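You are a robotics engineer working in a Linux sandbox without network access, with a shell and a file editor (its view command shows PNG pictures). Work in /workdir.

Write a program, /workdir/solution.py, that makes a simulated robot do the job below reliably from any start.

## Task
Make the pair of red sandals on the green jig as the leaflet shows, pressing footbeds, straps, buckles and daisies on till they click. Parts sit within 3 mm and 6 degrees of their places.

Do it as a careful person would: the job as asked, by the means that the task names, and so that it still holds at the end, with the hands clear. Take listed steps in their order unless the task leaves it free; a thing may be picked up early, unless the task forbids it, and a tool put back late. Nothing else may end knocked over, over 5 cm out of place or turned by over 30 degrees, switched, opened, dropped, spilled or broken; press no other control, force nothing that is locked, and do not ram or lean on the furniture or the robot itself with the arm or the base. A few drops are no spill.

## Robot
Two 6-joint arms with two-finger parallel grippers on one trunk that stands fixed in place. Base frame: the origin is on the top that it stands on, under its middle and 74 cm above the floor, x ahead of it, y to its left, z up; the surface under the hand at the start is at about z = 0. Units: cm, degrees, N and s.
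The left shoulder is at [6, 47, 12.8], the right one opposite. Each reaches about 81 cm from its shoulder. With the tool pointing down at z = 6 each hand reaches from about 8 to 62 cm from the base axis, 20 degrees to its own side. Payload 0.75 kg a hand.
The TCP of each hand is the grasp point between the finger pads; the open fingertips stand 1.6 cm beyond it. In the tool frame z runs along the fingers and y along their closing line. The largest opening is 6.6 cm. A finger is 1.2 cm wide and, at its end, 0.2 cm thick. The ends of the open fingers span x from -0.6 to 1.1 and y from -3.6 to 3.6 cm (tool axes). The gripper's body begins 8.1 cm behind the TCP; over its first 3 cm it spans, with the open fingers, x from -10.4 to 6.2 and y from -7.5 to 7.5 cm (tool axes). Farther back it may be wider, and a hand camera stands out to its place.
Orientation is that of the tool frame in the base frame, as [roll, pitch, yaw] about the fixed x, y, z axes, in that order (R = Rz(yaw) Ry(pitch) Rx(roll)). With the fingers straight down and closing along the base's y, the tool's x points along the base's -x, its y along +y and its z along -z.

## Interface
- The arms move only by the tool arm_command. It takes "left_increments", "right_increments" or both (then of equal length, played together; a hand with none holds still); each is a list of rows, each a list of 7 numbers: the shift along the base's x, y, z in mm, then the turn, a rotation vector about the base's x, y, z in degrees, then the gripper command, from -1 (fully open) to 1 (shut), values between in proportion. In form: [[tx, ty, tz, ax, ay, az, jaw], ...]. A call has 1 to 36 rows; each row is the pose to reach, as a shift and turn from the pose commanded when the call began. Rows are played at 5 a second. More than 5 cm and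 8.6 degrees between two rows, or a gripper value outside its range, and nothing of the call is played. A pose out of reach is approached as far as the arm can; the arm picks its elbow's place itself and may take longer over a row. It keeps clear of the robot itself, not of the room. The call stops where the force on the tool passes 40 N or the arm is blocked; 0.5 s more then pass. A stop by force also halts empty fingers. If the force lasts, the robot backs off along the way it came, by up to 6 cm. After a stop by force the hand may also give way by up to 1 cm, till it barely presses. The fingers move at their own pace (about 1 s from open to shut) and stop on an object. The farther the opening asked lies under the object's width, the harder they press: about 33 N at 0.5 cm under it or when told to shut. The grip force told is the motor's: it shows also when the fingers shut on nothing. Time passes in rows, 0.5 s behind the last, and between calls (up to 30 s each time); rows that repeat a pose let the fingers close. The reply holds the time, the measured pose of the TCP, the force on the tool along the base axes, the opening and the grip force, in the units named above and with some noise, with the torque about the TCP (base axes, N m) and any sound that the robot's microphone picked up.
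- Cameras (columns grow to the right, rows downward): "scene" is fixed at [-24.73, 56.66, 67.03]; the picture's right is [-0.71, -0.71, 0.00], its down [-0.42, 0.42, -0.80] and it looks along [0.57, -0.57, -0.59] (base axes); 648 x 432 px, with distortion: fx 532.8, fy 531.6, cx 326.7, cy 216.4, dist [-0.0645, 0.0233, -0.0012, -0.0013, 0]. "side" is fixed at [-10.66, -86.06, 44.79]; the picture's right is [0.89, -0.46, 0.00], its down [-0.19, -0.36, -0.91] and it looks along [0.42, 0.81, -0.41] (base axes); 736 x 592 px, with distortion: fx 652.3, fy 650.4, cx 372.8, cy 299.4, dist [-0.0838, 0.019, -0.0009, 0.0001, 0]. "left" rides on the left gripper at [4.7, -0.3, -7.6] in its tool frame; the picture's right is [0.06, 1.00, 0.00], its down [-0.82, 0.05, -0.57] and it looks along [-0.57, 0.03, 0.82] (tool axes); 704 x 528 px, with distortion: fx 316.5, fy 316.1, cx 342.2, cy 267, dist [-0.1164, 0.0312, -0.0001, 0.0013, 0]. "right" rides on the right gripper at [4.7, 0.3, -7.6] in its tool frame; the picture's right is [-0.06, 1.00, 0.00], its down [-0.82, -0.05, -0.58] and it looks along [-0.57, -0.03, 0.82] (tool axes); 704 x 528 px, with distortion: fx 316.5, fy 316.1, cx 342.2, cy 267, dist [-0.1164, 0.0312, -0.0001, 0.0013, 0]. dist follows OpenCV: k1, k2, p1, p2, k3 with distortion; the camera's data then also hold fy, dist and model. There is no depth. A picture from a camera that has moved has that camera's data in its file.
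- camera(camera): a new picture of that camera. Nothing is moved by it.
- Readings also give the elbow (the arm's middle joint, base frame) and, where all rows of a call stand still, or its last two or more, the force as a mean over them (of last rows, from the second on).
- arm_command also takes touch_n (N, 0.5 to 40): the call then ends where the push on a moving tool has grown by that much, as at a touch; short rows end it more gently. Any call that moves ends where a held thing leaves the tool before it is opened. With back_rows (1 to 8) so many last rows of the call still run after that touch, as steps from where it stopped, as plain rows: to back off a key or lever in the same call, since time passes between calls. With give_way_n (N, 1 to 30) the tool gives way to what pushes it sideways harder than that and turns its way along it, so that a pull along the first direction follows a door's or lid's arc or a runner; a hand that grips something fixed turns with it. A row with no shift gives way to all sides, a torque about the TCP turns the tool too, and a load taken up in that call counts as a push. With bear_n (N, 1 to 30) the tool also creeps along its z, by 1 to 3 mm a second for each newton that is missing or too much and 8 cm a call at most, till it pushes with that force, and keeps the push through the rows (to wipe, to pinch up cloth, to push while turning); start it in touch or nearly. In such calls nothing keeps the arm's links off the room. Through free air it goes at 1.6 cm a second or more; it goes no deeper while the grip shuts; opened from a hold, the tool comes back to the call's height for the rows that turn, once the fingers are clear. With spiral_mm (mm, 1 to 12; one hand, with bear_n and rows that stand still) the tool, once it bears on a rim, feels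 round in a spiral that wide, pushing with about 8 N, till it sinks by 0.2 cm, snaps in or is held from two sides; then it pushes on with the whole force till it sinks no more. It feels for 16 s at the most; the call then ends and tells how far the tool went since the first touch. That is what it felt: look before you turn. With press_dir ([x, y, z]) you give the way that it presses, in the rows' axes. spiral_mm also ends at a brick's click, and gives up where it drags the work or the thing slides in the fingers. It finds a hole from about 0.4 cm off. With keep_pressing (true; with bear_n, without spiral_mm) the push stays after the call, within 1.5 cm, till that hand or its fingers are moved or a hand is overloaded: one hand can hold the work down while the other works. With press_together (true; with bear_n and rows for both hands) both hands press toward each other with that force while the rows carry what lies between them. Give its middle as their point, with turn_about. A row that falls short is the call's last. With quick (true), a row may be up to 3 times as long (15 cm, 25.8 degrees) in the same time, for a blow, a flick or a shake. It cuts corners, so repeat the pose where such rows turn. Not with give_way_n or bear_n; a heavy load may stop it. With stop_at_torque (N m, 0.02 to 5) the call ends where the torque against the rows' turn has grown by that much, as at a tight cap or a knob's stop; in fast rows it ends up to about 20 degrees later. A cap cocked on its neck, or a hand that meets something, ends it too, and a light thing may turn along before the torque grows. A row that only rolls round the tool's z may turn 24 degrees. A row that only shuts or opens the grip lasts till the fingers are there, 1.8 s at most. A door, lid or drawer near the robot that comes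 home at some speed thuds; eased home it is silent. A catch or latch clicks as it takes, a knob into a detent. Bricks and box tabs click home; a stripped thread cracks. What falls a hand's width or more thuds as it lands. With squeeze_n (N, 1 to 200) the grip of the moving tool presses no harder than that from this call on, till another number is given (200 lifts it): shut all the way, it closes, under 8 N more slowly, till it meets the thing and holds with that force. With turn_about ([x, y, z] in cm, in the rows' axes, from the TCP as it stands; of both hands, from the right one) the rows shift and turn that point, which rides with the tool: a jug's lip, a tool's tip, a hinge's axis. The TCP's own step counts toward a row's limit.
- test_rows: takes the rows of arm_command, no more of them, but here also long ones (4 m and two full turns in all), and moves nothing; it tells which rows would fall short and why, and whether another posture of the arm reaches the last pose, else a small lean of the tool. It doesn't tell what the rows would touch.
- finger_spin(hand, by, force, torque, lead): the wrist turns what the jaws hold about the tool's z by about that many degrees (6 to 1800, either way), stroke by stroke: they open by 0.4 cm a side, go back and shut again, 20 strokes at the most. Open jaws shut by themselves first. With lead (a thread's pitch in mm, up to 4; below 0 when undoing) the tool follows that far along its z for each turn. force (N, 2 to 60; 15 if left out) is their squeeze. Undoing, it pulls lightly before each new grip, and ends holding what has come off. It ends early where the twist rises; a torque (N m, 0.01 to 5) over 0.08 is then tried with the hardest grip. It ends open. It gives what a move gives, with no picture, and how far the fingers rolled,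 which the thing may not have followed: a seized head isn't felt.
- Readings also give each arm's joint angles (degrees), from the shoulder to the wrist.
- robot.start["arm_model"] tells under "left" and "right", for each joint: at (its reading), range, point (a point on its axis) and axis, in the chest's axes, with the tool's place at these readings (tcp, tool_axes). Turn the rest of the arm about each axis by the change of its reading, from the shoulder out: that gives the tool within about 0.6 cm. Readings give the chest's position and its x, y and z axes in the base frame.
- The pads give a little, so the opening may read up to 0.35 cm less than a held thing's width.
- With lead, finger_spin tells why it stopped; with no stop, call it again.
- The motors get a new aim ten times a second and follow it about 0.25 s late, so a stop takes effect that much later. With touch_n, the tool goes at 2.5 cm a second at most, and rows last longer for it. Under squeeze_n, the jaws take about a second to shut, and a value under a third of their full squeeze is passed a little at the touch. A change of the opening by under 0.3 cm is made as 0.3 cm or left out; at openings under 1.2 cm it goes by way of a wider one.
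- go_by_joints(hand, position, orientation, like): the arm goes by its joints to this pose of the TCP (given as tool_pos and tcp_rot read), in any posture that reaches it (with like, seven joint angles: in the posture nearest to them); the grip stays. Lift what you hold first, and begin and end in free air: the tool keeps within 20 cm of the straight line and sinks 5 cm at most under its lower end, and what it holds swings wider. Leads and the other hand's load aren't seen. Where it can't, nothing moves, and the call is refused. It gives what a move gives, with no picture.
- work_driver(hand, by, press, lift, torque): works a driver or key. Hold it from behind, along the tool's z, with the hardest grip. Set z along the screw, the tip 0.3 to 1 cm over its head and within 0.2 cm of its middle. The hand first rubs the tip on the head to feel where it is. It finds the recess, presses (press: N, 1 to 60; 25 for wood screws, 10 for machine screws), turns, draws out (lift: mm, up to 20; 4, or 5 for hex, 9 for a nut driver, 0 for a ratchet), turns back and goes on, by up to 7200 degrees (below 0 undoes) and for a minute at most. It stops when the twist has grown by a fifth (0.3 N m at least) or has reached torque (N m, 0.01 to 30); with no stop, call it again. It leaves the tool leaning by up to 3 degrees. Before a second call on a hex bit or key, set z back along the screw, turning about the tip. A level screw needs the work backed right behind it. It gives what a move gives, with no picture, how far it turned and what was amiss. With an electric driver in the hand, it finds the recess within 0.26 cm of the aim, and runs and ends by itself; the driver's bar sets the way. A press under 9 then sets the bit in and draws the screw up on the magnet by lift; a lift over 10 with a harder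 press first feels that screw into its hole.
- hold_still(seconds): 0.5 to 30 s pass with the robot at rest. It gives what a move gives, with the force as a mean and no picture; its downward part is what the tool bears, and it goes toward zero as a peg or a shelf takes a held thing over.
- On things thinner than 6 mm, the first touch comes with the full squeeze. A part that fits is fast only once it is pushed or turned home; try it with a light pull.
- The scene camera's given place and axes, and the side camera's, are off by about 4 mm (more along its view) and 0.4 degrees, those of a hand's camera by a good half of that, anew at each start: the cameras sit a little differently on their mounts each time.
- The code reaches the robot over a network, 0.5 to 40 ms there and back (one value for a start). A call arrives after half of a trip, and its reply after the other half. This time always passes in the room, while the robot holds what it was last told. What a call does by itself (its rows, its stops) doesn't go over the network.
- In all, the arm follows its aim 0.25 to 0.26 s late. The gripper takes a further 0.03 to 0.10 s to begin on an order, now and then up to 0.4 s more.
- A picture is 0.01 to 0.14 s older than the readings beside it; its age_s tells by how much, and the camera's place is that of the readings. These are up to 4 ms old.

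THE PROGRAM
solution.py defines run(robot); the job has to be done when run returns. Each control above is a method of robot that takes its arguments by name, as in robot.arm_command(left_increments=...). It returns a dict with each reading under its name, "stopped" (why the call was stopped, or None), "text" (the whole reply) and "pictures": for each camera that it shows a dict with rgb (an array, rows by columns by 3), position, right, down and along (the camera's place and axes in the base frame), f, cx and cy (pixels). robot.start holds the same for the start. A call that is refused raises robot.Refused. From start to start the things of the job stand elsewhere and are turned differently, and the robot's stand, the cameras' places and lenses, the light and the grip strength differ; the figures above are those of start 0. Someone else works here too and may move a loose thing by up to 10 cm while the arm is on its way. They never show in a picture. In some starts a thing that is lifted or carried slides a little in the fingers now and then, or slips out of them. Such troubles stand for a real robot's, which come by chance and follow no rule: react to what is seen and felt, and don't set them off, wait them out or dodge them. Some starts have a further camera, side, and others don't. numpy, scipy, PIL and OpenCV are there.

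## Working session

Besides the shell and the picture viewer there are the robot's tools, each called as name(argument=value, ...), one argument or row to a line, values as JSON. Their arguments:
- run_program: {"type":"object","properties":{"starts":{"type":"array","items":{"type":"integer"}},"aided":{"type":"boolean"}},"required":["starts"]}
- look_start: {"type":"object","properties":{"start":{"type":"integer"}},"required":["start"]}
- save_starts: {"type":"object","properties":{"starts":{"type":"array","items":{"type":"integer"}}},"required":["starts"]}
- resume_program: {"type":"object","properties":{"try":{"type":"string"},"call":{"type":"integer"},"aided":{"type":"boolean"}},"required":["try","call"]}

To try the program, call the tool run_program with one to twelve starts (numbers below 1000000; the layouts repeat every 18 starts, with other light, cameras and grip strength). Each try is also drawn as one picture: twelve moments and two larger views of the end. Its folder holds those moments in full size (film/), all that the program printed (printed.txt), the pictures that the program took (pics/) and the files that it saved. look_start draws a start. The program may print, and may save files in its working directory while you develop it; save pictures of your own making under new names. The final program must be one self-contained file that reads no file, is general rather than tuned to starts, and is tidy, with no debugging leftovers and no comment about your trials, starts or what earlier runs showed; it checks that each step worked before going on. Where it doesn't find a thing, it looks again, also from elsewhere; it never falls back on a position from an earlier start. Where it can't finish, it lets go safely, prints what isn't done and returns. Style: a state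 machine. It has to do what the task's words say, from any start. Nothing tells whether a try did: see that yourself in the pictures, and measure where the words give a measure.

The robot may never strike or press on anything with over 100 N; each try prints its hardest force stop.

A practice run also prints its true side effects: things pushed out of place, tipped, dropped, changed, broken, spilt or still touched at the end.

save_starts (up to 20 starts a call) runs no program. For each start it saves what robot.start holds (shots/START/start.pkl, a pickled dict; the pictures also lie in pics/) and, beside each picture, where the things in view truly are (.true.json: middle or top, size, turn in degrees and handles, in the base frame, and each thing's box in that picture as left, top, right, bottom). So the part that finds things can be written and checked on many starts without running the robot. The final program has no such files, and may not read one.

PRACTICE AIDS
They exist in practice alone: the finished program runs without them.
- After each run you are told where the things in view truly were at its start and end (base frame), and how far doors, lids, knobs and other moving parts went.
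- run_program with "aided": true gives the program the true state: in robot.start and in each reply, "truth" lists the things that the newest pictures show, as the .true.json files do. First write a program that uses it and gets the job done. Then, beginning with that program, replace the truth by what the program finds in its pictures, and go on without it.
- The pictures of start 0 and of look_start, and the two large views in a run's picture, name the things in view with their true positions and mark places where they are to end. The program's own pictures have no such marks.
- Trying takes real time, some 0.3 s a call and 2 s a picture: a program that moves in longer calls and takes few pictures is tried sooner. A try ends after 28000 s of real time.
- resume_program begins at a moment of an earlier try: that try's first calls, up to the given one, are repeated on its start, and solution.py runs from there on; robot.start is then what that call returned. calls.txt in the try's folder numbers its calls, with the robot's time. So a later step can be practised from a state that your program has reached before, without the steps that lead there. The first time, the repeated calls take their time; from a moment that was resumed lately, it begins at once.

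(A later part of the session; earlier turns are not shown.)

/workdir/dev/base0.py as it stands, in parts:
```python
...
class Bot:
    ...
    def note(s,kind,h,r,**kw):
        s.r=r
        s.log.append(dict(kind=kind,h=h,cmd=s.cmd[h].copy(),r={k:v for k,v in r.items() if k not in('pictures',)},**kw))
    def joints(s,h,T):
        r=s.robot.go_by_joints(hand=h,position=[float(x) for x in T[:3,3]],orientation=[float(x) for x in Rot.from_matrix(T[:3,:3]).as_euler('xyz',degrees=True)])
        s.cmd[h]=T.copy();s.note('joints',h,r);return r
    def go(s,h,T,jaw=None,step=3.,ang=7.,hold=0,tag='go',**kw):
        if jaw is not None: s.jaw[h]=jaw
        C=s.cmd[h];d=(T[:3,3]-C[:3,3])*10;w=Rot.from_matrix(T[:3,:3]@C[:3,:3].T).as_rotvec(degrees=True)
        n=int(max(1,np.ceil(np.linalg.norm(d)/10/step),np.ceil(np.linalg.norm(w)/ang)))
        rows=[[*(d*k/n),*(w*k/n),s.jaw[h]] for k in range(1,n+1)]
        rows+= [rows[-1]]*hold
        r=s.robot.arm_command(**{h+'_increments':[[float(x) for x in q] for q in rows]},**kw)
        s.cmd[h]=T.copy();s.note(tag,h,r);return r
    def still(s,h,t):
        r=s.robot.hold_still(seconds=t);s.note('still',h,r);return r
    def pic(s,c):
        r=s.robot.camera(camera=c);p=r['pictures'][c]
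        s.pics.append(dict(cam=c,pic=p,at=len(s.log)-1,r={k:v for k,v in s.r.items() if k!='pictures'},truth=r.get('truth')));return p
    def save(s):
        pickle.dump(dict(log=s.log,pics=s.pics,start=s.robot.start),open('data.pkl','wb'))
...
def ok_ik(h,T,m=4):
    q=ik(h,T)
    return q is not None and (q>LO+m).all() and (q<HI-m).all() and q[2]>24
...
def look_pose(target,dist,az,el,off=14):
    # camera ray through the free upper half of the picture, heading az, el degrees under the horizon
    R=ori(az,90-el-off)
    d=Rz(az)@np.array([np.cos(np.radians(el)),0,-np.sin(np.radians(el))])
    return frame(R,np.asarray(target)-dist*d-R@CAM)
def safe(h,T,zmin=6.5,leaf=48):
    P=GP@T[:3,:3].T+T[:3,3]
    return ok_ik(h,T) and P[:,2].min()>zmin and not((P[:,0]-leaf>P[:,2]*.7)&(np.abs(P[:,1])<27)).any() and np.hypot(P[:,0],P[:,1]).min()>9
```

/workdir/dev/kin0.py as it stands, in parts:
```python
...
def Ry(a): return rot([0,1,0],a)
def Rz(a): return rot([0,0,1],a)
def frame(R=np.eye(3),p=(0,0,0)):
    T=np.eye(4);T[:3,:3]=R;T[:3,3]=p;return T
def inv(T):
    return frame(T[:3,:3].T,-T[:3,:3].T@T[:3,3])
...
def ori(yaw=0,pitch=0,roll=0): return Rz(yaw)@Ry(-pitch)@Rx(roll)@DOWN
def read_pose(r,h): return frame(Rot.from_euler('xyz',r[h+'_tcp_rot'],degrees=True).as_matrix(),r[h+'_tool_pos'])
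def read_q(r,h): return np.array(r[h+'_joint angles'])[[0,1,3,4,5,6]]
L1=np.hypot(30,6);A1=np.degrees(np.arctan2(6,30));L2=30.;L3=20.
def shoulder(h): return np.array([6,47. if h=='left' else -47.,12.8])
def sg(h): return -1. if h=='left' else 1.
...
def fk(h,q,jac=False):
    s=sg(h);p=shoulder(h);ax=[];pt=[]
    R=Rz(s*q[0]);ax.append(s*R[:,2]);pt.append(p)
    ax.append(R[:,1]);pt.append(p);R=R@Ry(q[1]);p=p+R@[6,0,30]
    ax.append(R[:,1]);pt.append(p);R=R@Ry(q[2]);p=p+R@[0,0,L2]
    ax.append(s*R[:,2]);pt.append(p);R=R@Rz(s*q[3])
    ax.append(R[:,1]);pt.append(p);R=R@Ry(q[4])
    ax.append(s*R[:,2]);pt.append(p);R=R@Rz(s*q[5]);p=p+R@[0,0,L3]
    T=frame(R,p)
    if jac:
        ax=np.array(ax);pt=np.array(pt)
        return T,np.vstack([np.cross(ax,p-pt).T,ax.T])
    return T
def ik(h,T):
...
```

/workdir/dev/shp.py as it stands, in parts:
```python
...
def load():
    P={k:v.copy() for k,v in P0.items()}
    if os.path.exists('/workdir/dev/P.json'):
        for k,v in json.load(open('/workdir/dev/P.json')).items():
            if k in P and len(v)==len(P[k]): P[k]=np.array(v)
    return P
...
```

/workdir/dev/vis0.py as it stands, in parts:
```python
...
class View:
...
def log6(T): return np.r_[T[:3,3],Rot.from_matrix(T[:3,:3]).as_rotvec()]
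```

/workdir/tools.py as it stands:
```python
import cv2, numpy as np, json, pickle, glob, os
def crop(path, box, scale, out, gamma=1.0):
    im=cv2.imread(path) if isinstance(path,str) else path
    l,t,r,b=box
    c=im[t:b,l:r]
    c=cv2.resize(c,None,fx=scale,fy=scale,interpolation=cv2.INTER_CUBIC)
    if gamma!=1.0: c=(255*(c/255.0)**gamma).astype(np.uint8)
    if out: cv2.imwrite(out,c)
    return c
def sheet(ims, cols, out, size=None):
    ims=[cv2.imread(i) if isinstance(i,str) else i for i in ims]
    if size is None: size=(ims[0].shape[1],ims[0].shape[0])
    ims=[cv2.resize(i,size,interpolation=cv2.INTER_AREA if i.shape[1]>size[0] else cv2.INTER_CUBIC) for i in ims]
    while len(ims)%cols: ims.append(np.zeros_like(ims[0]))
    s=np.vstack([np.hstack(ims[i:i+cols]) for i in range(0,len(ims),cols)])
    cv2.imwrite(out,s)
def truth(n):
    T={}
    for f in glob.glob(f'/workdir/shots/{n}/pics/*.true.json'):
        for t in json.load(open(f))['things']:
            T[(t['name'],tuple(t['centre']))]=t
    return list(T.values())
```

View /workdir/tmp/a.png

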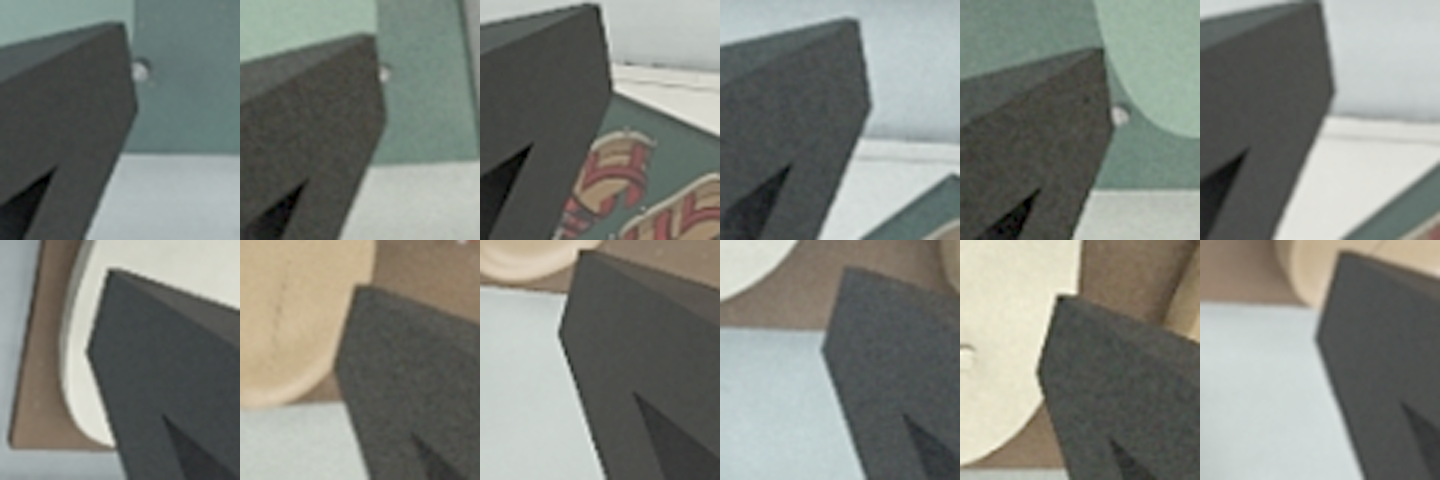

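```bash
cd /workdir/dev; cat > e3.py <<'EOF'
from vis0 import *
np.set_printoptions(precision=2,suppress=True,linewidth=220)
for run in('005_start4',):
    d=pickle.load(open(f'/workdir/runs/{run}/data.pkl','rb'))
    for i,l in enumerate(d['log'][:70]):
        h=l['h'];T=read_pose(l['r'],h);q=ik(h,T);qc=ik(h,l['cmd']);qr=read_q(l['r'],h)
        print(i,l['kind'],round(l['r']['t'],1),'q',qr,'e',qc-q,'ik-read',q-qr,'F',np.array(l['r'][h+'_wrist_force']))
print(d['log'][3]['r']['text'])
print(d['start']['arm_model']['left'])
EOF
python e3.py; cat ../solution.py
```

```text
0 joints 1.4 q [ 38.4 -21.1 107.9   0.1  93.8  38.3] e [-0.12 -0.91  0.03 -0.08  0.3  -0.13] ik-read [ 0.01 -0.07  0.05 -0.02  0.    0.12] F [5.  5.1 4. ]
1 joints 2.4 q [58.4 21.1 78.2  0.1 81.2 57.9] e [-0.02 -0.38  0.33 -0.04 -0.45  0.39] ik-read [ 0.01 -0.12  0.01 -0.06  0.11  0.1 ] F [ 2.3 -1.7  4.4]
2 still 3.4 q [58.4 21.1 78.3  0.1 81.2 57.9] e [-0.01 -0.38  0.23 -0.04 -0.36  0.39] ik-read [ 0.01 -0.12  0.01 -0.06  0.01  0.1 ] F [ 1.4 -1.7  4.1]
3 still 6.0 q [58.4 21.1 78.4  0.1 81.1 57.9] e [-0.01 -0.41  0.17 -0.08 -0.39  0.4 ] ik-read [ 0.   -0.08 -0.03 -0.02  0.15  0.09] F [ 0.9 -0.1  4.4]
4 still 11.5 q [58.4 21.2 78.5  0.1 81.1 58. ] e [-0.04 -0.5  -0.02 -0.02 -0.2   0.37] ik-read [ 0.03 -0.09  0.06 -0.08 -0.05  0.03] F [ 0.5 -0.5  3.2]
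5 step 12.2 q [58.4 21.2 78.5  0.1 81.1 58. ] e [-0.17 -0.33 -0.31 -0.11 -0.14  0.15] ik-read [-0.05 -0.06  0.02  0.01  0.01  0.03] F [-0.8  0.5  3.1]
6 step 12.9 q [58.1 21.5 78.5  0.1 81.1 57.9] e [-0.16 -0.35 -0.7  -0.03 -0.03  0.05] ik-read [ 0.03 -0.12  0.08 -0.07  0.02  0.02] F [-5.2  8.7 -0.8]
7 step 13.7 q [57.9 21.7 78.3  0.1 81.1 57.7] e [-0.12 -0.35 -0.86 -0.03  0.13 -0.01] ik-read [-0.03 -0.11  0.11 -0.07 -0.02  0.06] F [-8.4 10.7 -3.9]
8 step 14.4 q [57.7 21.9 78.   0.1 81.2 57.5] e [-0.21 -0.33 -0.94 -0.03  0.19 -0.1 ] ik-read [ 0.06 -0.11  0.15 -0.07 -0.07  0.15] F [-8.1 11.4 -2.6]
9 step 15.1 q [57.5 22.1 77.8  0.1 81.3 57.3] e [-0.11 -0.34 -0.97 -0.11  0.17  0.01] ik-read [-0.05 -0.08  0.04  0.01 -0.02  0.03] F [-7.9 11.5 -3.6]
10 step 15.8 q [57.3 22.2 77.4  0.1 81.5 57.2] e [-0.2  -0.22 -1.02 -0.02  0.16 -0.1 ] ik-read [ 0.03 -0.08  0.15 -0.08 -0.08  0.03] F [-7.5 11.8 -3.8]
11 step 16.6 q [57.1 22.4 77.2  0.1 81.5 56.9] e [-0.17 -0.18 -1.13 -0.01  0.23 -0.07] ik-read [-0.   -0.09  0.11 -0.09 -0.03  0.09] F [-7.1 11.4 -2.6]
12 step 17.3 q [57.  22.6 76.9  0.1 81.6 56.8] e [-0.23 -0.21 -1.1  -0.09  0.18 -0.11] ik-read [-0.05 -0.04  0.03 -0.01  0.05  0.03] F [-7.9 11.7 -2.4]
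13 step 18.0 q [57.  22.6 76.9  0.1 81.6 56.8] e [-0.06 -0.43 -0.77 -0.01  0.11  0.05] ik-read [-0.01 -0.05  0.05 -0.09 -0.01  0.08] F [-3.3  5.4 -1.4]
14 step 18.8 q [57.  22.6 76.9  0.1 81.6 56.8] e [ 0.14 -0.64 -0.44 -0.01 -0.01  0.24] ik-read [-0.   -0.06  0.06 -0.09 -0.02  0.09] F [1.5 1.  1.1]
15 step 19.5 q [57.2 22.6 77.   0.1 81.6 57. ] e [ 0.17 -0.85 -0.15 -0.1  -0.14  0.29] ik-read [-0.03 -0.07  0.02 -0.   -0.01  0.05] F [ 5.  -7.3  3. ]
16 step 20.2 q [57.3 22.6 77.2  0.1 81.5 57.1] e [ 0.28 -1.04 -0.05 -0.05 -0.13  0.4 ] ik-read [-0.04 -0.1   0.06 -0.05 -0.04  0.05] F [ 5.9 -8.5  2.9]
17 step 21.0 q [57.5 22.6 77.5  0.1 81.3 57.3] e [ 0.25 -1.23 -0.09 -0.03 -0.11  0.37] ik-read [ 0.   -0.12  0.14 -0.07  0.02  0.09] F [ 7.1 -8.7  3.5]
18 step 21.7 q [57.7 22.6 78.   0.1 81.1 57.5] e [ 0.26 -1.45 -0.15 -0.1  -0.12  0.39] ik-read [ 0.01 -0.12  0.03 -0.    0.1   0.08] F [  6.4 -11.2   1.5]
19 step 22.4 q [58.  22.6 78.2  0.1 81.  57.7] e [ 0.17 -1.69  0.03 -0.05 -0.14  0.39] ik-read [ 0.01 -0.09 -0.01 -0.05  0.11  0.09] F [  7.5 -12.8   1.6]
20 step 23.1 q [58.2 22.5 78.5  0.1 81.  58. ] e [ 0.15 -1.76 -0.15 -0.09 -0.03  0.38] ik-read [ 0.05 -0.14  0.19 -0.01 -0.12  0.02] F [  9.7 -14.3   1.1]
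21 step 23.9 q [58.4 22.2 79.   0.1 80.8 58.1] e [ 0.24 -1.65 -0.19 -0.09 -0.1   0.47] ik-read [-0.03 -0.15  0.05 -0.01  0.04  0.04] F [  8.3 -13.3   1.8]
22 step 24.6 q [58.7 22.1 79.2  0.1 80.7 58.5] e [ 0.08 -1.86  0.02 -0.05 -0.18  0.21] ik-read [ 0.04 -0.05 -0.03 -0.05  0.11  0.11] F [  9.6 -13.8   2.2]
23 step 25.3 q [58.8 22.  79.4  0.1 80.6 58.6] e [ 0.23 -1.83 -0.07 -0.11 -0.04  0.37] ik-read [ 0.   -0.18  0.17  0.01 -0.05  0.07] F [  8.7 -14.3   1.4]
24 step 26.1 q [59.1 21.6 79.9  0.1 80.4 58.9] e [ 0.17 -1.75 -0.21 -0.12  0.02  0.3 ] ik-read [-0.01 -0.07  0.13  0.02 -0.01  0.05] F [  8.6 -13.7   1.1]
25 step 26.8 q [59.1 21.3 80.5  0.1 80.2 58.9] e [ 0.07 -1.73 -0.25 -0.12  0.04  0.21] ik-read [-0.05 -0.13  0.08  0.02 -0.01  0.01] F [  8.5 -13.3   1.4]
26 step 27.5 q [59.1 21.1 80.8  0.1 80.1 58.9] e [-0.09 -1.87 -0.01 -0.12 -0.05  0.05] ik-read [-0.02 -0.12  0.06  0.02 -0.    0.04] F [  7.4 -13.4   0.9]
27 step 28.3 q [58.9 20.6 81.4  0.1 80.  58.7] e [-0.07 -1.68 -0.08 -0.03 -0.12  0.05] ik-read [ 0.03 -0.15  0.05 -0.07 -0.01  0.11] F [  8.5 -13.4   0.5]
28 step 29.0 q [58.8 20.3 81.7  0.1 79.9 58.7] e [-0.08 -1.84  0.13 -0.11 -0.23  0.05] ik-read [ 0.01 -0.03  0.04  0.01  0.03 -0.02] F [  7.7 -13.8   1.3]
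29 step 29.7 q [58.7 20.  82.5  0.1 79.5 58.5] e [-0.07 -1.77 -0.16 -0.05 -0.1   0.06] ik-read [-0.03 -0.14  0.03 -0.05  0.13  0.04] F [  8.5 -13.3   1.6]
30 step 30.4 q [58.6 19.7 82.9  0.1 79.4 58.4] e [-0.14 -1.81 -0.08 -0.1  -0.05  0.  ] ik-read [-0.   -0.13  0.05  0.    0.01  0.06] F [  8.6 -13.7   1.2]
31 step 31.2 q [58.4 19.3 83.3  0.1 79.3 58.2] e [-0.07 -1.82  0.1  -0.09 -0.22  0.17] ik-read [-0.01 -0.05 -0.03 -0.01  0.11 -0.04] F [  7.9 -14.3   0.6]
32 step 31.9 q [58.4 18.9 84.   0.1 79.  58.1] e [-0.19 -1.7  -0.19 -0.09 -0.05  0.04] ik-read [-0.02 -0.09  0.05 -0.01  0.08  0.05] F [  8.1 -13.6   1.7]
33 step 32.6 q [58.4 18.9 84.   0.1 79.  58.1] e [-0.09 -1.32 -0.75 -0.01  0.19  0.13] ik-read [ 0.01 -0.14  0.12 -0.09  0.01  0.1 ] F [ 1.1 -0.7 -4.3]
34 step 33.4 q [58.4 18.8 83.8  0.1 79.1 58.1] e [ 0.12 -0.98 -1.02 -0.11  0.29  0.35] ik-read [-0.06 -0.05  0.1   0.01 -0.03  0.01] F [-3.2  5.7 -4.3]
35 step 34.1 q [58.4 18.8 83.4  0.1 79.3 58.2] e [ 0.16 -0.61 -1.16 -0.05  0.32  0.38] ik-read [ 0.04 -0.1   0.13 -0.05 -0.09  0.02] F [-3.9  8.3 -6. ]
36 step 34.8 q [58.4 18.8 83.   0.1 79.4 58.2] e [ 0.31 -0.33 -1.23 -0.07  0.33  0.53] ik-read [ 0.02 -0.04  0.1  -0.03 -0.03 -0.  ] F [-5.4 10.  -4.2]
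37 step 35.6 q [58.6 19.1 82.4  0.1 79.6 58.4] e [ 0.25 -0.28 -1.06 -0.04  0.26  0.47] ik-read [ 0.01 -0.06  0.02 -0.06  0.01 -0.  ] F [-5.9 12.6 -4. ]
38 step 36.3 q [58.8 19.4 81.9  0.1 79.8 58.6] e [ 0.21 -0.15 -1.18 -0.05  0.25  0.32] ik-read [-0.02 -0.15  0.13 -0.05  0.    0.07] F [-6.6 10.5 -2.7]
39 step 37.0 q [58.9 19.8 81.3  0.1 80.  58.7] e [ 0.22 -0.32 -0.95 -0.05  0.19  0.33] ik-read [ 0.01 -0.04 -0.01 -0.05  0.03  0.09] F [-6.8 11.5 -3.1]
40 step 37.8 q [59.  20.2 80.6  0.1 80.3 58.8] e [ 0.24 -0.33 -0.9  -0.05  0.15  0.35] ik-read [ 0.02 -0.09  0.11 -0.05 -0.04  0.1 ] F [-6.4 11.3 -3.1]
41 step 38.5 q [59.2 20.5 80.1  0.1 80.5 59. ] e [ 0.22 -0.25 -0.84 -0.05  0.01  0.33] ik-read [-0.04 -0.12  0.03 -0.05  0.08  0.05] F [-5.8 10.6 -3.3]
42 step 39.2 q [59.3 20.8 79.8  0.1 80.5 59.1] e [ 0.18 -0.24 -1.03 -0.06  0.19  0.29] ik-read [ 0.03 -0.09 -0.01 -0.04  0.09  0.12] F [-7.5 12.1 -2.6]
43 step 39.9 q [59.4 21.1 79.3  0.1 80.7 59.2] e [ 0.19 -0.21 -1.1  -0.06  0.23  0.3 ] ik-read [ 0.05 -0.08  0.02 -0.04  0.04  0.13] F [-6.8 11.9 -3.9]
44 step 40.7 q [59.6 21.5 78.6  0.1 81.  59.4] e [ 0.18 -0.22 -1.08 -0.06  0.22  0.3 ] ik-read [-0.02 -0.12  0.16 -0.04 -0.06  0.07] F [-6.8 11.6 -4.2]
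45 step 41.4 q [59.6 21.6 78.2  0.1 81.4 59.4] e [ 0.14 -0.37 -0.89 -0.06  0.17  0.26] ik-read [ 0.02 -0.14  0.08 -0.04 -0.06  0.11] F [-7.3 11.6 -4. ]
46 step 42.1 q [59.6 21.6 78.1  0.1 81.6 59.4] e [ 0.15 -0.47 -1.09 -0.05  0.26  0.26] ik-read [ 0.02 -0.09  0.09 -0.05  0.    0.1 ] F [-5.2  9.3 -3.6]
47 step 42.9 q [59.6 21.6 77.7  0.1 82.  59.4] e [ 0.11 -0.55 -0.97 -0.05  0.22  0.23] ik-read [ 0.05 -0.07  0.07 -0.05 -0.    0.13] F [-5.3 10.3 -3.8]
48 step 43.6 q [59.6 21.6 77.5  0.1 82.4 59.4] e [ 0.16 -0.54 -1.11 -0.08  0.2   0.28] ik-read [ 0.01 -0.13  0.1  -0.02 -0.03  0.09] F [-4.9  9.1 -3.1]
49 step 44.3 q [59.6 21.6 77.   0.1 82.8 59.4] e [ 0.16 -0.62 -0.95 -0.08  0.14  0.28] ik-read [-0.   -0.1   0.15 -0.02 -0.01  0.08] F [-4.8  8.5 -3.4]
50 step 45.0 q [59.6 21.6 76.6  0.1 83.2 59.4] e [ 0.15 -0.69 -0.84 -0.08  0.1   0.27] ik-read [ 0.01 -0.08  0.13 -0.02 -0.01  0.09] F [-3.6  6.9 -3.7]
51 step 45.8 q [59.6 21.6 76.2  0.1 83.6 59.4] e [ 0.13 -0.75 -0.66 -0.08 -0.03  0.25] ik-read [ 0.03 -0.07  0.03 -0.02  0.08  0.11] F [-6.1  9.4 -3.7]
52 step 46.5 q [59.6 21.6 76.   0.1 83.8 59.4] e [ 0.16 -0.78 -0.88 -0.08  0.22  0.28] ik-read [-0.   -0.08  0.14 -0.02 -0.01  0.08] F [-4.9  9.3 -4. ]
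53 step 47.2 q [59.6 21.6 76.   0.1 83.7 59.4] e [ 0.13 -0.72 -0.57 -0.05 -0.01  0.24] ik-read [ 0.03 -0.1   0.15 -0.05 -0.04  0.12] F [-1.   1.7  0.3]
54 step 48.0 q [59.6 21.6 76.   0.1 83.6 59.4] e [ 0.12 -0.7  -0.23 -0.09 -0.29  0.34] ik-read [ 0.04 -0.07  0.12 -0.01 -0.03  0.02] F [-1.8  2.2  0.3]
55 step 48.7 q [59.6 21.6 76.   0.1 83.2 59.4] e [ 0.12 -0.69  0.14 -0.08 -0.31  0.34] ik-read [ 0.04 -0.04  0.06 -0.02  0.04  0.03] F [ 2.3 -3.9  3.6]
56 step 49.4 q [59.6 21.6 76.2  0.1 82.8 59.4] e [ 0.12 -0.58  0.19 -0.09 -0.24  0.33] ik-read [ 0.05 -0.09  0.11 -0.01  0.01  0.03] F [ 3.1 -3.6  4.2]
57 step 50.2 q [59.6 21.6 76.7  0.1 82.4 59.4] e [ 0.1  -0.58  0.04 -0.04 -0.19  0.31] ik-read [ 0.06 -0.04  0.06 -0.06  0.    0.06] F [ 3.  -5.   4.3]
58 step 50.9 q [59.6 21.7 77.   0.1 82.  59.4] e [ 0.15 -0.52  0.12 -0.09 -0.23  0.37] ik-read [ 0.01 -0.14 -0.02 -0.01  0.09 -0.01] F [ 1.7 -2.6  5.6]
59 step 51.6 q [59.6 21.7 77.4  0.1 81.7 59.4] e [ 0.12 -0.41 -0.08 -0.09 -0.14  0.34] ik-read [ 0.04 -0.19  0.07 -0.01 -0.05  0.02] F [ 1.6 -2.9  4. ]
60 step 52.4 q [59.6 21.7 77.4  0.1 81.4 59.4] e [ 0.12 -0.37  0.12 -0.06 -0.24  0.32] ik-read [ 0.05 -0.17  0.17 -0.04 -0.    0.04] F [ 1.2 -2.1  4. ]
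61 step 53.1 q [59.6 21.7 77.9  0.1 81.  59.4] e [ 0.12 -0.41  0.07 -0.09 -0.3   0.33] ik-read [ 0.04 -0.07  0.   -0.01  0.1   0.03] F [ 0.7 -1.2  4.4]
62 step 53.8 q [59.6 21.7 78.1  0.1 80.6 59.4] e [ 0.12 -0.32  0.04 -0.11 -0.13  0.34] ik-read [ 0.04 -0.09  0.11  0.01 -0.02  0.02] F [ 0.9 -0.9  4.3]
63 step 54.5 q [59.6 21.7 78.5  0.1 80.3 59.4] e [ 0.1  -0.31  0.02 -0.06 -0.21  0.31] ik-read [ 0.07 -0.03  0.01 -0.04  0.01  0.06] F [-0.6 -1.7  4.8]
64 step 55.3 q [59.6 21.9 78.7  0.1 80.  59.4] e [ 0.11 -0.33  0.03 -0.06 -0.2   0.32] ik-read [ 0.06 -0.14  0.08 -0.04 -0.05  0.04] F [ 1.2 -2.4  4.9]
65 go 57.0 q [54.9 28.1 66.7 -2.7 76.4 56.2] e [ 0.02 -0.32 -0.83 -0.22 -0.44  0.01] ik-read [-0.01 -0.16  0.11 -0.04 -0.05  0.05] F [-8.1 12.7 -2.9]
66 still 58.5 q [54.9 28.1 66.5 -2.7 76.4 56.2] e [-0.02 -0.41 -0.66 -0.13 -0.47 -0.03] ik-read [ 0.03 -0.07  0.14 -0.13 -0.02  0.1 ] F [-8.2 10.8 -2.9]
67 go 59.7 q [50.2 26.8 72.5 10.6 80.9 38.1] e [-0.07 -2.01  0.29  0.53  0.1  -0.07] ik-read [-0.04 -0.07  0.07 -0.05  0.02  0.04] F [ 11.  -13.5   0.5]
68 go 61.7 q [60.  20.1 86.2 14.7 74.  90.4] e [ 0.04 -1.67 -0.01  0.26 -0.3   0.29] ik-read [ 0.01 -0.08  0.09 -0.09  0.06  0.11] F [  8.  -13.3   0.1]
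69 go 64.6 q [40.5 23.9 67.4 14.5 94.5 71.1] e [-0.02 -0.09 -1.44 -0.06  0.47  0.11] ik-read [-0.04 -0.17  0.17  0.01 -0.   -0.03] F [-11.9  10.2  -4.9]
t: 6.0
left_tool_pos: [29.94, 8.03, 13.76]
left_tcp_rot: [179.5, -0.4, 179.6]
left_wrist_force: [0.9, -0.1, 4.4]
left_mean force: [0.75, -1.36, 4.16]
left_ft_torque: [0.18, 0.11, -0.04]
left_opening: 6.6
left_gripper_force: 0.0
left_joint angles: [58.4, 21.1, 0.0, 78.4, 0.1, 81.1, 57.9]
left_elbow: [14.6, 33.1, 38.6]
right_tool_pos: [25.07, -31.85, 24.56]
right_tcp_rot: [-179.6, -0.6, 180.0]
right_wrist_force: [5.2, 4.1, 2.2]
right_mean force: [4.79, 4.46, 1.85]
right_ft_torque: [0.16, -0.13, -0.04]
right_opening: 6.6
right_gripper_force: 0.0
right_joint angles: [38.4, -21.3, 0.0, 108.2, 0.1, 93.8, 38.3]
right_elbow: [1.82, -50.29, 42.91]
chest position: [0.0, 0.01, 12.8]
chest axes: [[1.0, 0.0, 0.0], [0.0, 1.0, 0.0], [0.0, 0.0, 1.0]]
{'at': [52.28, 17.75, 0.0, 68.74, 0.09, 94.55, 51.94], 'range': [[-175.0, 175.0], [-104.0, 70.0], [0.0, 0.0], [2.0, 178.0], [-175.0, 175.0], [-105.0, 126.0], [-175.0, 175.0]], 'point': [[6.0, 47.0, -4.8], [6.0, 47.0, 0.0], [6.0, 47.0, 0.0], [15.07, 35.28, 26.76], [27.28, 19.49, 27.98], [33.39, 11.59, 28.6], [33.26, 11.73, 18.12]], 'axis': [[0.0, 0.0, -1.0], [0.791, 0.6118, 0.0], [0.0, 0.0, 0.0], [0.791, 0.6118, 0.0], [-0.6107, 0.7895, -0.0613], [0.791, 0.6118, -0.0016], [0.0123, -0.0133, 0.9998]], 'slides': [False, False, False, False, False, False, False], 'tcp': [33.15, 11.86, 8.63], 'tool_axes': [[-0.9999, 0.0051, 0.0116], [0.0053, 0.9999, 0.0132], [-0.0115, 0.0133, -0.9998]]}
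import sys; sys.path.insert(0,'/workdir/dev')
from base0 import *
def tour(b,h,targets):
    for tg,zmin,views in targets:
        for dist,az,el in views:
            for extra in range(0,9):
                T=look_pose(tg,dist+extra,az,el)
                if safe(h,T,zmin): break
            else: print('skip',tg,dist,az,el);continue
            q0=ik(h,b.cmd[h]);q1=ik(h,T)
            C=b.cmd[h].copy();C[2,3]=max(C[2,3],T[2,3],11)
            w=Rot.from_matrix(T[:3,:3]@C[:3,:3].T).magnitude()
            if w>0.6 or np.linalg.norm(T[:3,3]-C[:3,3])>6:
                b.go(h,C)
                if abs(q1[5]-q0[5])>150:
                    M=fk(h,(q0+q1)/2);M[2,3]=max(M[2,3],14);b.go(h,M,ang=8.4)
                U=T.copy();U[2,3]=C[2,3];b.go(h,U,ang=8.4)
            r=b.go(h,T,hold=2)
            if r['stopped']: print(r['stopped'])
            b.pic(h);b.pics[-1]['tg']=tg
def run(robot):
    b=Bot(robot)
    b.joints('right',frame(ori(),[25,-32,25]));b.joints('left',frame(ori(),[30,20,18]))
    std=[(12,0,88),(12,0,60),(12,0,40),(12,-50,50),(12,-90,75),(12,-90,45),(12,-130,55),(12,50,50),(12,90,45)]
    big=[(17,0,88),(17,0,55),(16,-45,50),(16,-90,85),(15,-90,45),(16,-130,55),(16,45,50),(15,90,45)]
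    tour(b,'left',[([26.3,19,3],6.5,std),([26.4,25,2],6.5,std),([26.5,36.3,3],6.5,std),([39,37.4,1.3],3.8,[(10,0,88),(9,0,55),(9,0,35),(9,-60,40),(9,-90,60),(9,60,40)]),([37,28.7,2.4],5,big),([44,28.7,2.4],5,big[:5]),([40.2,19,2.4],5,big)])
    b.go('left',frame(ori(),[30,30,22]))
    tour(b,'right',[([26.5,-27.5,3.4],7,[(d,-a,e) for d,a,e in std]),([16.8,-34.3,.8],4,[(d,-a,e) for d,a,e in std]),([36,-28.7,2.4],5,[(d,-a,e) for d,a,e in big]),([33.8,-3,2],4,[(d,-a,e) for d,a,e in big])])
    b.save()
```

```bash
cd /workdir/dev; sed -i 's/np.hypot(30,6)/np.hypot(30,5.955)/; s/np.arctan2(6,30)/np.arctan2(5.955,30)/; s/R@\[6,0,30\]/R@[5.955,0,30]/' kin0.py; cat > e4.py <<'EOF'
from vis0 import *
np.set_printoptions(precision=3,suppress=True,linewidth=220)
def feats(h,q):
    T,J=fk(h,q,True);ax=J[3:].T;s=sg(h);p0=shoulder(h);R=Rz(s*q[0])@Ry(q[1]);p1=p0+R@[5.955,0,30];p2=T[:3,3]-20*T[:3,2]
    g=np.array([0,0,-1.]);F=np.zeros((6,4));vec=[(p1-p0,2),(p2-p1,3),(T[:3,2]*20,6),(T[:3,0]*20,6)]
    for k,(v,n) in enumerate(vec):
        for j in range(n): F[j,k]=np.dot(ax[j],np.cross(v,g))/30
    return F
for runs in(['005_start4'],['005_start8'],['006_start32']):
    rows=[]
    for run in runs:
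        d=pickle.load(open(f'/workdir/runs/{run}/data.pkl','rb'));prev={}
        for l in d['log']:
            h=l['h'];q=ik(h,read_pose(l['r'],h));qc=ik(h,l['cmd'])
            if l['kind']=='go' and h in prev and not l['r']['stopped']:
                p,pc=prev[h];q9=ik(h,frame(Rot.from_rotvec(Rot.from_matrix(pc[:3,:3]@l['cmd'][:3,:3].T).as_rotvec()*.15).as_matrix()@l['cmd'][:3,:3],l['cmd'][:3,3]*.85+pc[:3,3]*.15))
                rows.append((feats(h,q),qc-q,q-p,qc-q9,h))
            prev[h]=(q,l['cmd'])
    print(runs,len(rows))
    for h in('left','right'):
      for j in range(6):
        R=[r for r in rows if abs(r[2][j])>2 and r[2][j]*r[3][j]>0 and abs(r[3][j])>.2 and r[4]==h]
        if len(R)<8: continue
        cols={0:[],1:[0,1,2],2:[1,2],3:[2,3],4:[2,3],5:[3]}[j]
        A=np.array([[*r[0][j][cols],np.sign(r[2][j])]+([1] if j in(0,3,4,5) else []) for r in R]);y=np.array([r[1][j] for r in R])
        x=np.linalg.lstsq(A,y,rcond=None)[0];print(' ',h,j+1,len(R),x,'rms',(A@x-y).std().round(3))
EOF
python e4.py
```

```text
['005_start4'] 27
  left 1 18 [ 0.054 -0.007] rms 0.085
  left 2 25 [-0.717 -0.605 -0.267  0.813] rms 0.145
  left 3 26 [-0.486  0.46   0.692] rms 0.216
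  left 4 21 [-0.575 -0.025  0.271 -0.013] rms 0.1
  left 5 21 [-0.494  0.1    0.306 -0.009] rms 0.22
  left 6 26 [-0.35   0.235  0.044] rms 0.189
['005_start8'] 27
  left 1 19 [ 0.119 -0.022] rms 0.081
  left 2 25 [-0.331 -0.784 -0.256  0.738] rms 0.164
  left 3 26 [-0.444  0.644  0.417] rms 0.235
  left 4 21 [-0.291  0.153  0.242  0.145] rms 0.157
  left 5 20 [-0.003  0.369  0.271  0.07 ] rms 0.185
  left 6 26 [ 0.376  0.206 -0.024] rms 0.136
['006_start32'] 229
  left 1 61 [0.172 0.003] rms 0.119
  left 2 66 [-0.731 -0.494 -0.45   0.529] rms 0.198
  left 3 65 [-0.524  0.111  0.432] rms 0.179
  left 4 69 [-0.661  0.053  0.266  0.082] rms 0.223
  left 5 92 [-0.549 -0.012  0.205  0.062] rms 0.186
  left 6 86 [ 2.196  0.215 -0.005] rms 0.251
  right 1 32 [2.146 0.441] rms 9.965
  right 2 42 [ 0.673 -4.026 37.75   1.705] rms 10.003
  right 3 47 [  5.161 -30.704   1.655] rms 7.842
  right 4 31 [40.531 29.074  3.263  2.584] rms 6.427
  right 5 59 [34.631 25.663  1.108  3.763] rms 7.749
  right 6 39 [115.751   6.328  -0.322] rms 16.107
```

```bash
cd /workdir/dev; cat > e5.py <<'EOF'
from vis0 import *
np.set_printoptions(precision=2,suppress=True,linewidth=220)
d=pickle.load(open(f'/workdir/runs/006_start32/data.pkl','rb'))
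bad=0
for i,l in enumerate(d['log']):
    h=l['h'];T=read_pose(l['r'],h);q=read_q(l['r'],h);qc=ik(h,l['cmd'])
    if np.abs(qc-q).max()>2.6 and bad<12:
        bad+=1;print(i,h,l['r']['stopped'],q,qc,T[:3,3],l['cmd'][:3,3],[x for x in l['r']['text'].split('\n') if not x.startswith(('left_','right_','chest','t:'))])
E=[]
for p in d['pics']:
    v=View(p['pic']);h=p['cam'];M=inv(read_pose(p['r'],h))@v.T0;M2=inv(fk(h,read_q(p['r'],h)))@v.T0
    if h=='left':E.append(np.r_[log6(M),log6(M2)])
np.set_printoptions(precision=4)
E=np.array(E);print(E.mean(0),E.std(0));print({k:v for k,v in d['pics'][0]['pic'].items() if k!='rgb'})
EOF
python e5.py
```

```text
169 right None [ 60.  -31.7 153.7 -12.3  53.5  67.3] [ 66.96 -33.75 155.48 -18.44  53.32  77.4 ] [ 17.22 -34.43   5.95] [ 16.91 -34.3    6.05] ["right hand out of reach, approached as far as the arm can: row 4 (row 4: the arm would meet the robot's body; short by 0.4 cm and 4.0 degrees)", "right joints allow a turn about the tool's z of: [0.0, -100.0]"]
170 right None [ 60.  -31.9 153.8 -12.4  53.5  67.3] [105.03 -30.24 159.84 -38.23  66.53 125.78] [ 17.23 -34.42   5.98] [ 14.34 -34.3    6.41] ["right hand out of reach, approached as far as the arm can: row 1 (row 1: the arm would meet the robot's body; short by 1.0 cm and 7.0 degrees)", "right joints allow a turn about the tool's z of: [0.0, -100.0]"]
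171 right None [ 59.9 -37.6 148.1 -11.2  64.8  64.1] [105.03 -38.4  153.72 -35.48  77.99 116.8 ] [ 17.19 -34.7   10.1 ] [ 14.34 -34.3   11.  ] ["right joints allow a turn about the tool's z of: [110.0, -240.0]"]
172 right None [ 42.1 -31.2 143.4   0.   66.9  -7.8] [ 49.11 -58.76 157.34   0.47  55.42  -1.06] [ 19.09 -35.16  10.22] [ 16.29 -34.91  11.  ] ["right joints allow a turn about the tool's z of: [180.0, -160.0]"]
173 right None [ 41.8 -25.1 149.3   0.1  54.6  -8.2] [ 49.11 -53.68 166.02   0.58  41.66  -1.23] [ 19.28 -35.06   5.64] [ 16.29 -34.91   5.99] ["right joints allow a turn about the tool's z of: [180.0, -160.0]"]
174 right None [ 41.8 -31.  143.8   0.1  66.8  -8.2] [ 49.11 -58.76 157.34   0.47  55.42  -1.06] [ 19.02 -35.34  10.  ] [ 16.29 -34.91  11.  ] ["right joints allow a turn about the tool's z of: [180.0, -160.0]"]
175 right None [ 57.6 -11.7 131.2 -11.8  81.4 -27.9] [ 51.99 -31.43 141.93   0.66  68.71 -38.25] [ 19.59 -33.15  10.34] [ 16.8  -32.83  11.  ] ["right joints allow a turn about the tool's z of: [200.0, -140.0]"]
176 right None [ 57.8  -5.3 135.8 -12.8  70.2 -25.9] [ 51.99 -25.29 148.96   0.75  55.54 -38.43] [ 19.75 -32.97   5.4 ] [ 16.8  -32.83   5.84] ["right joints allow a turn about the tool's z of: [200.0, -150.0]"]
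177 right None [ 32.1 -28.1 150.9   6.3  54.7 -61.7] [   2.35  -39.79  161.82   35.73   61.8  -106.04] [ 19.68 -36.28   5.96] [ 16.8  -36.26   6.61] ["right joints allow a turn about the tool's z of: [230.0, -110.0]"]
178 right None [ 32.  -33.5 145.5   5.9  65.7 -60.3] [  2.35 -46.33 155.15  32.61  72.75 -98.  ] [ 19.47 -36.33  10.04] [ 16.8  -36.26  11.  ] ["right joints allow a turn about the tool's z of: [230.0, -110.0]"]
179 right None [ 45.  -27.9 141.3  -3.5  67.6 -83.2] [  23.96  -31.2   144.52   21.01   73.82 -113.23] [ 19.8  -34.78  10.25] [ 17.02 -34.56  11.  ] ["right joints allow a turn about the tool's z of: [250.0, -90.0]"]
180 right None [ 45.1 -21.8 147.   -4.2  55.5 -82.8] [  23.96  -24.46  151.     23.06   61.55 -118.58] [ 20.04 -34.6    5.64] [ 17.02 -34.56   6.04] ["right joints allow a turn about the tool's z of: [250.0, -90.0]"]
[ 4.7781 -0.3252 -7.356  -0.4903 -0.4615  1.4593  4.7706 -0.328  -7.381  -0.491  -0.462   1.458 ] [0.0928 0.044  0.0368 0.0007 0.0007 0.0005 0.0895 0.0468 0.0422 0.0008 0.0008 0.0008]
{'position': array([25.67, 18.71, 16.59]), 'right': array([-0.0581,  0.9981,  0.0194]), 'down': array([0.9183, 0.0459, 0.393 ]), 'along': array([ 0.3915,  0.0406, -0.9193]), 'f': 316.5, 'cx': 342.2, 'cy': 267.0, 'fy': 316.1, 'dist': array([-0.1164,  0.0312, -0.0001,  0.0013,  0.    ]), 'model': 'radial', 'age_s': 0.044}
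```

```bash
cd /workdir
cat > solution.py <<'EOF'
import sys; sys.path.insert(0,'/workdir/dev')
from base0 import *
def feats(h,q):
    T,J=fk(h,q,True);ax=J[3:].T;s=sg(h);p0=shoulder(h);R=Rz(s*q[0])@Ry(q[1]);p1=p0+R@[5.955,0,30];p2=T[:3,3]-20*T[:3,2]
    g=np.array([0,0,-1.]);F=np.zeros((6,4));vec=[(p1-p0,2),(p2-p1,3),(T[:3,2]*20,6),(T[:3,0]*20,6)]
    for k,(v,n) in enumerate(vec):
        for j in range(n): F[j,k]=np.dot(ax[j],np.cross(v,g))/30
    return F
def run(robot):
    b=Bot(robot)
    b.joints('right',frame(ori(),[25,-25,25]));b.joints('left',frame(ori(),[18,15,20]))
    b.still('left',10)
    for k in range(6):
        r=b.still('left',.5);p=robot.camera(camera='left');print(r['t'],r['left_tool_pos'],r['left_tcp_rot'],p['pictures']['left']['position'],p['pictures']['left']['along'],p.get('t'),r['left_wrist_force'],r['left_mean force'],r['left_ft_torque'])
    for jaw in(-1,-.5,0,.4,.7,1,-1):
        r=b.go('left',b.cmd['left'],jaw,hold=6);b.pic('left');print(jaw,r['t'],r['left_opening'],r['left_gripper_force'])
    b.joints('right',frame(ori(),[18,-15,20]))
    for jaw in(-1,-.5,0,.4,.7,1,-1):
        r=b.go('right',b.cmd['right'],jaw,hold=6);b.pic('right');print(jaw,r['t'],r['right_opening'],r['right_gripper_force'])
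    # the left gripper held level over the table, seen by the right camera
    b.joints('right',frame(ori(),[22,-22,36]))
    for roll in(0,90,180,-90,45,-135):
        T=frame(ori(-80,78)@Rz(roll),[24,-2,17])
        try: b.joints('left',T)
        except robot.Refused as e: print(e);continue
        for tg,dist,az,el in(([24,-2,17],17,70,70),([23.5,5,18.5],30,70,72)):
            U=look_pose(tg,dist,az,el,8)
            if ok_ik('right',U):
                r=b.go('right',U,hold=3);b.pic('right');print(roll,r['stopped'],'reach' in r['text'])
            else: print('no ik',U[:3,3])
    b.joints('right',frame(ori(),[25,-30,25]))
    # joint-space moves over the workspace
    rng=np.random.default_rng(1)
    for h in('left','right'):
        s=-sg(h)
        for k in range(10):
            while True:
                T=frame(ori(rng.uniform(-90,90)-s*40,rng.uniform(-35,35)*(k%2),rng.uniform(-30,30)*(k%2)),[rng.uniform(18,40),s*rng.uniform(0,40),rng.uniform(17,22)])
                if safe(h,T,10) and ik(h,T)[4]>30 and ik(h,T)[2]<130: break
            b.joints(h,T);q=ik(h,T)
            for sgn in(1,-1):
                d=rng.choice([-1,1],6) if sgn>0 else d
                b.go(h,fk(h,q+sgn*d*2.2),step=.8,ang=2,tag='j');b.log[-1]['dir']=sgn*d
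                b.still(h,1.)
        b.joints(h,frame(ori(),[25,30*s,25]))
    # touch the table
    b.joints('left',frame(ori(),[17,10,7]));b.go('left',b.cmd['left'],1,hold=5)
    for tn in(3,8,15):
        b.joints('left',frame(ori(),[17,10,6]));b.still('left',.5)
        r=b.go('left',frame(ori(),[17,10,0]),step=.3,touch_n=tn,tag='touch');print(r['text'])
        for k in range(2): r=b.still('left',1.5);print(r['t'],r['left_tool_pos'],r['left_mean force'],r['left_ft_torque'])
        r=robot.arm_command(left_increments=[[0,0,20,0,0,0,1],[0,0,40,0,0,0,1]]);b.note('up','left',r);r=b.still('left',12);print(r['t'],r['left_tool_pos'],r['left_mean force'])
    b.save()
EOF
```

```text
(no output)
```

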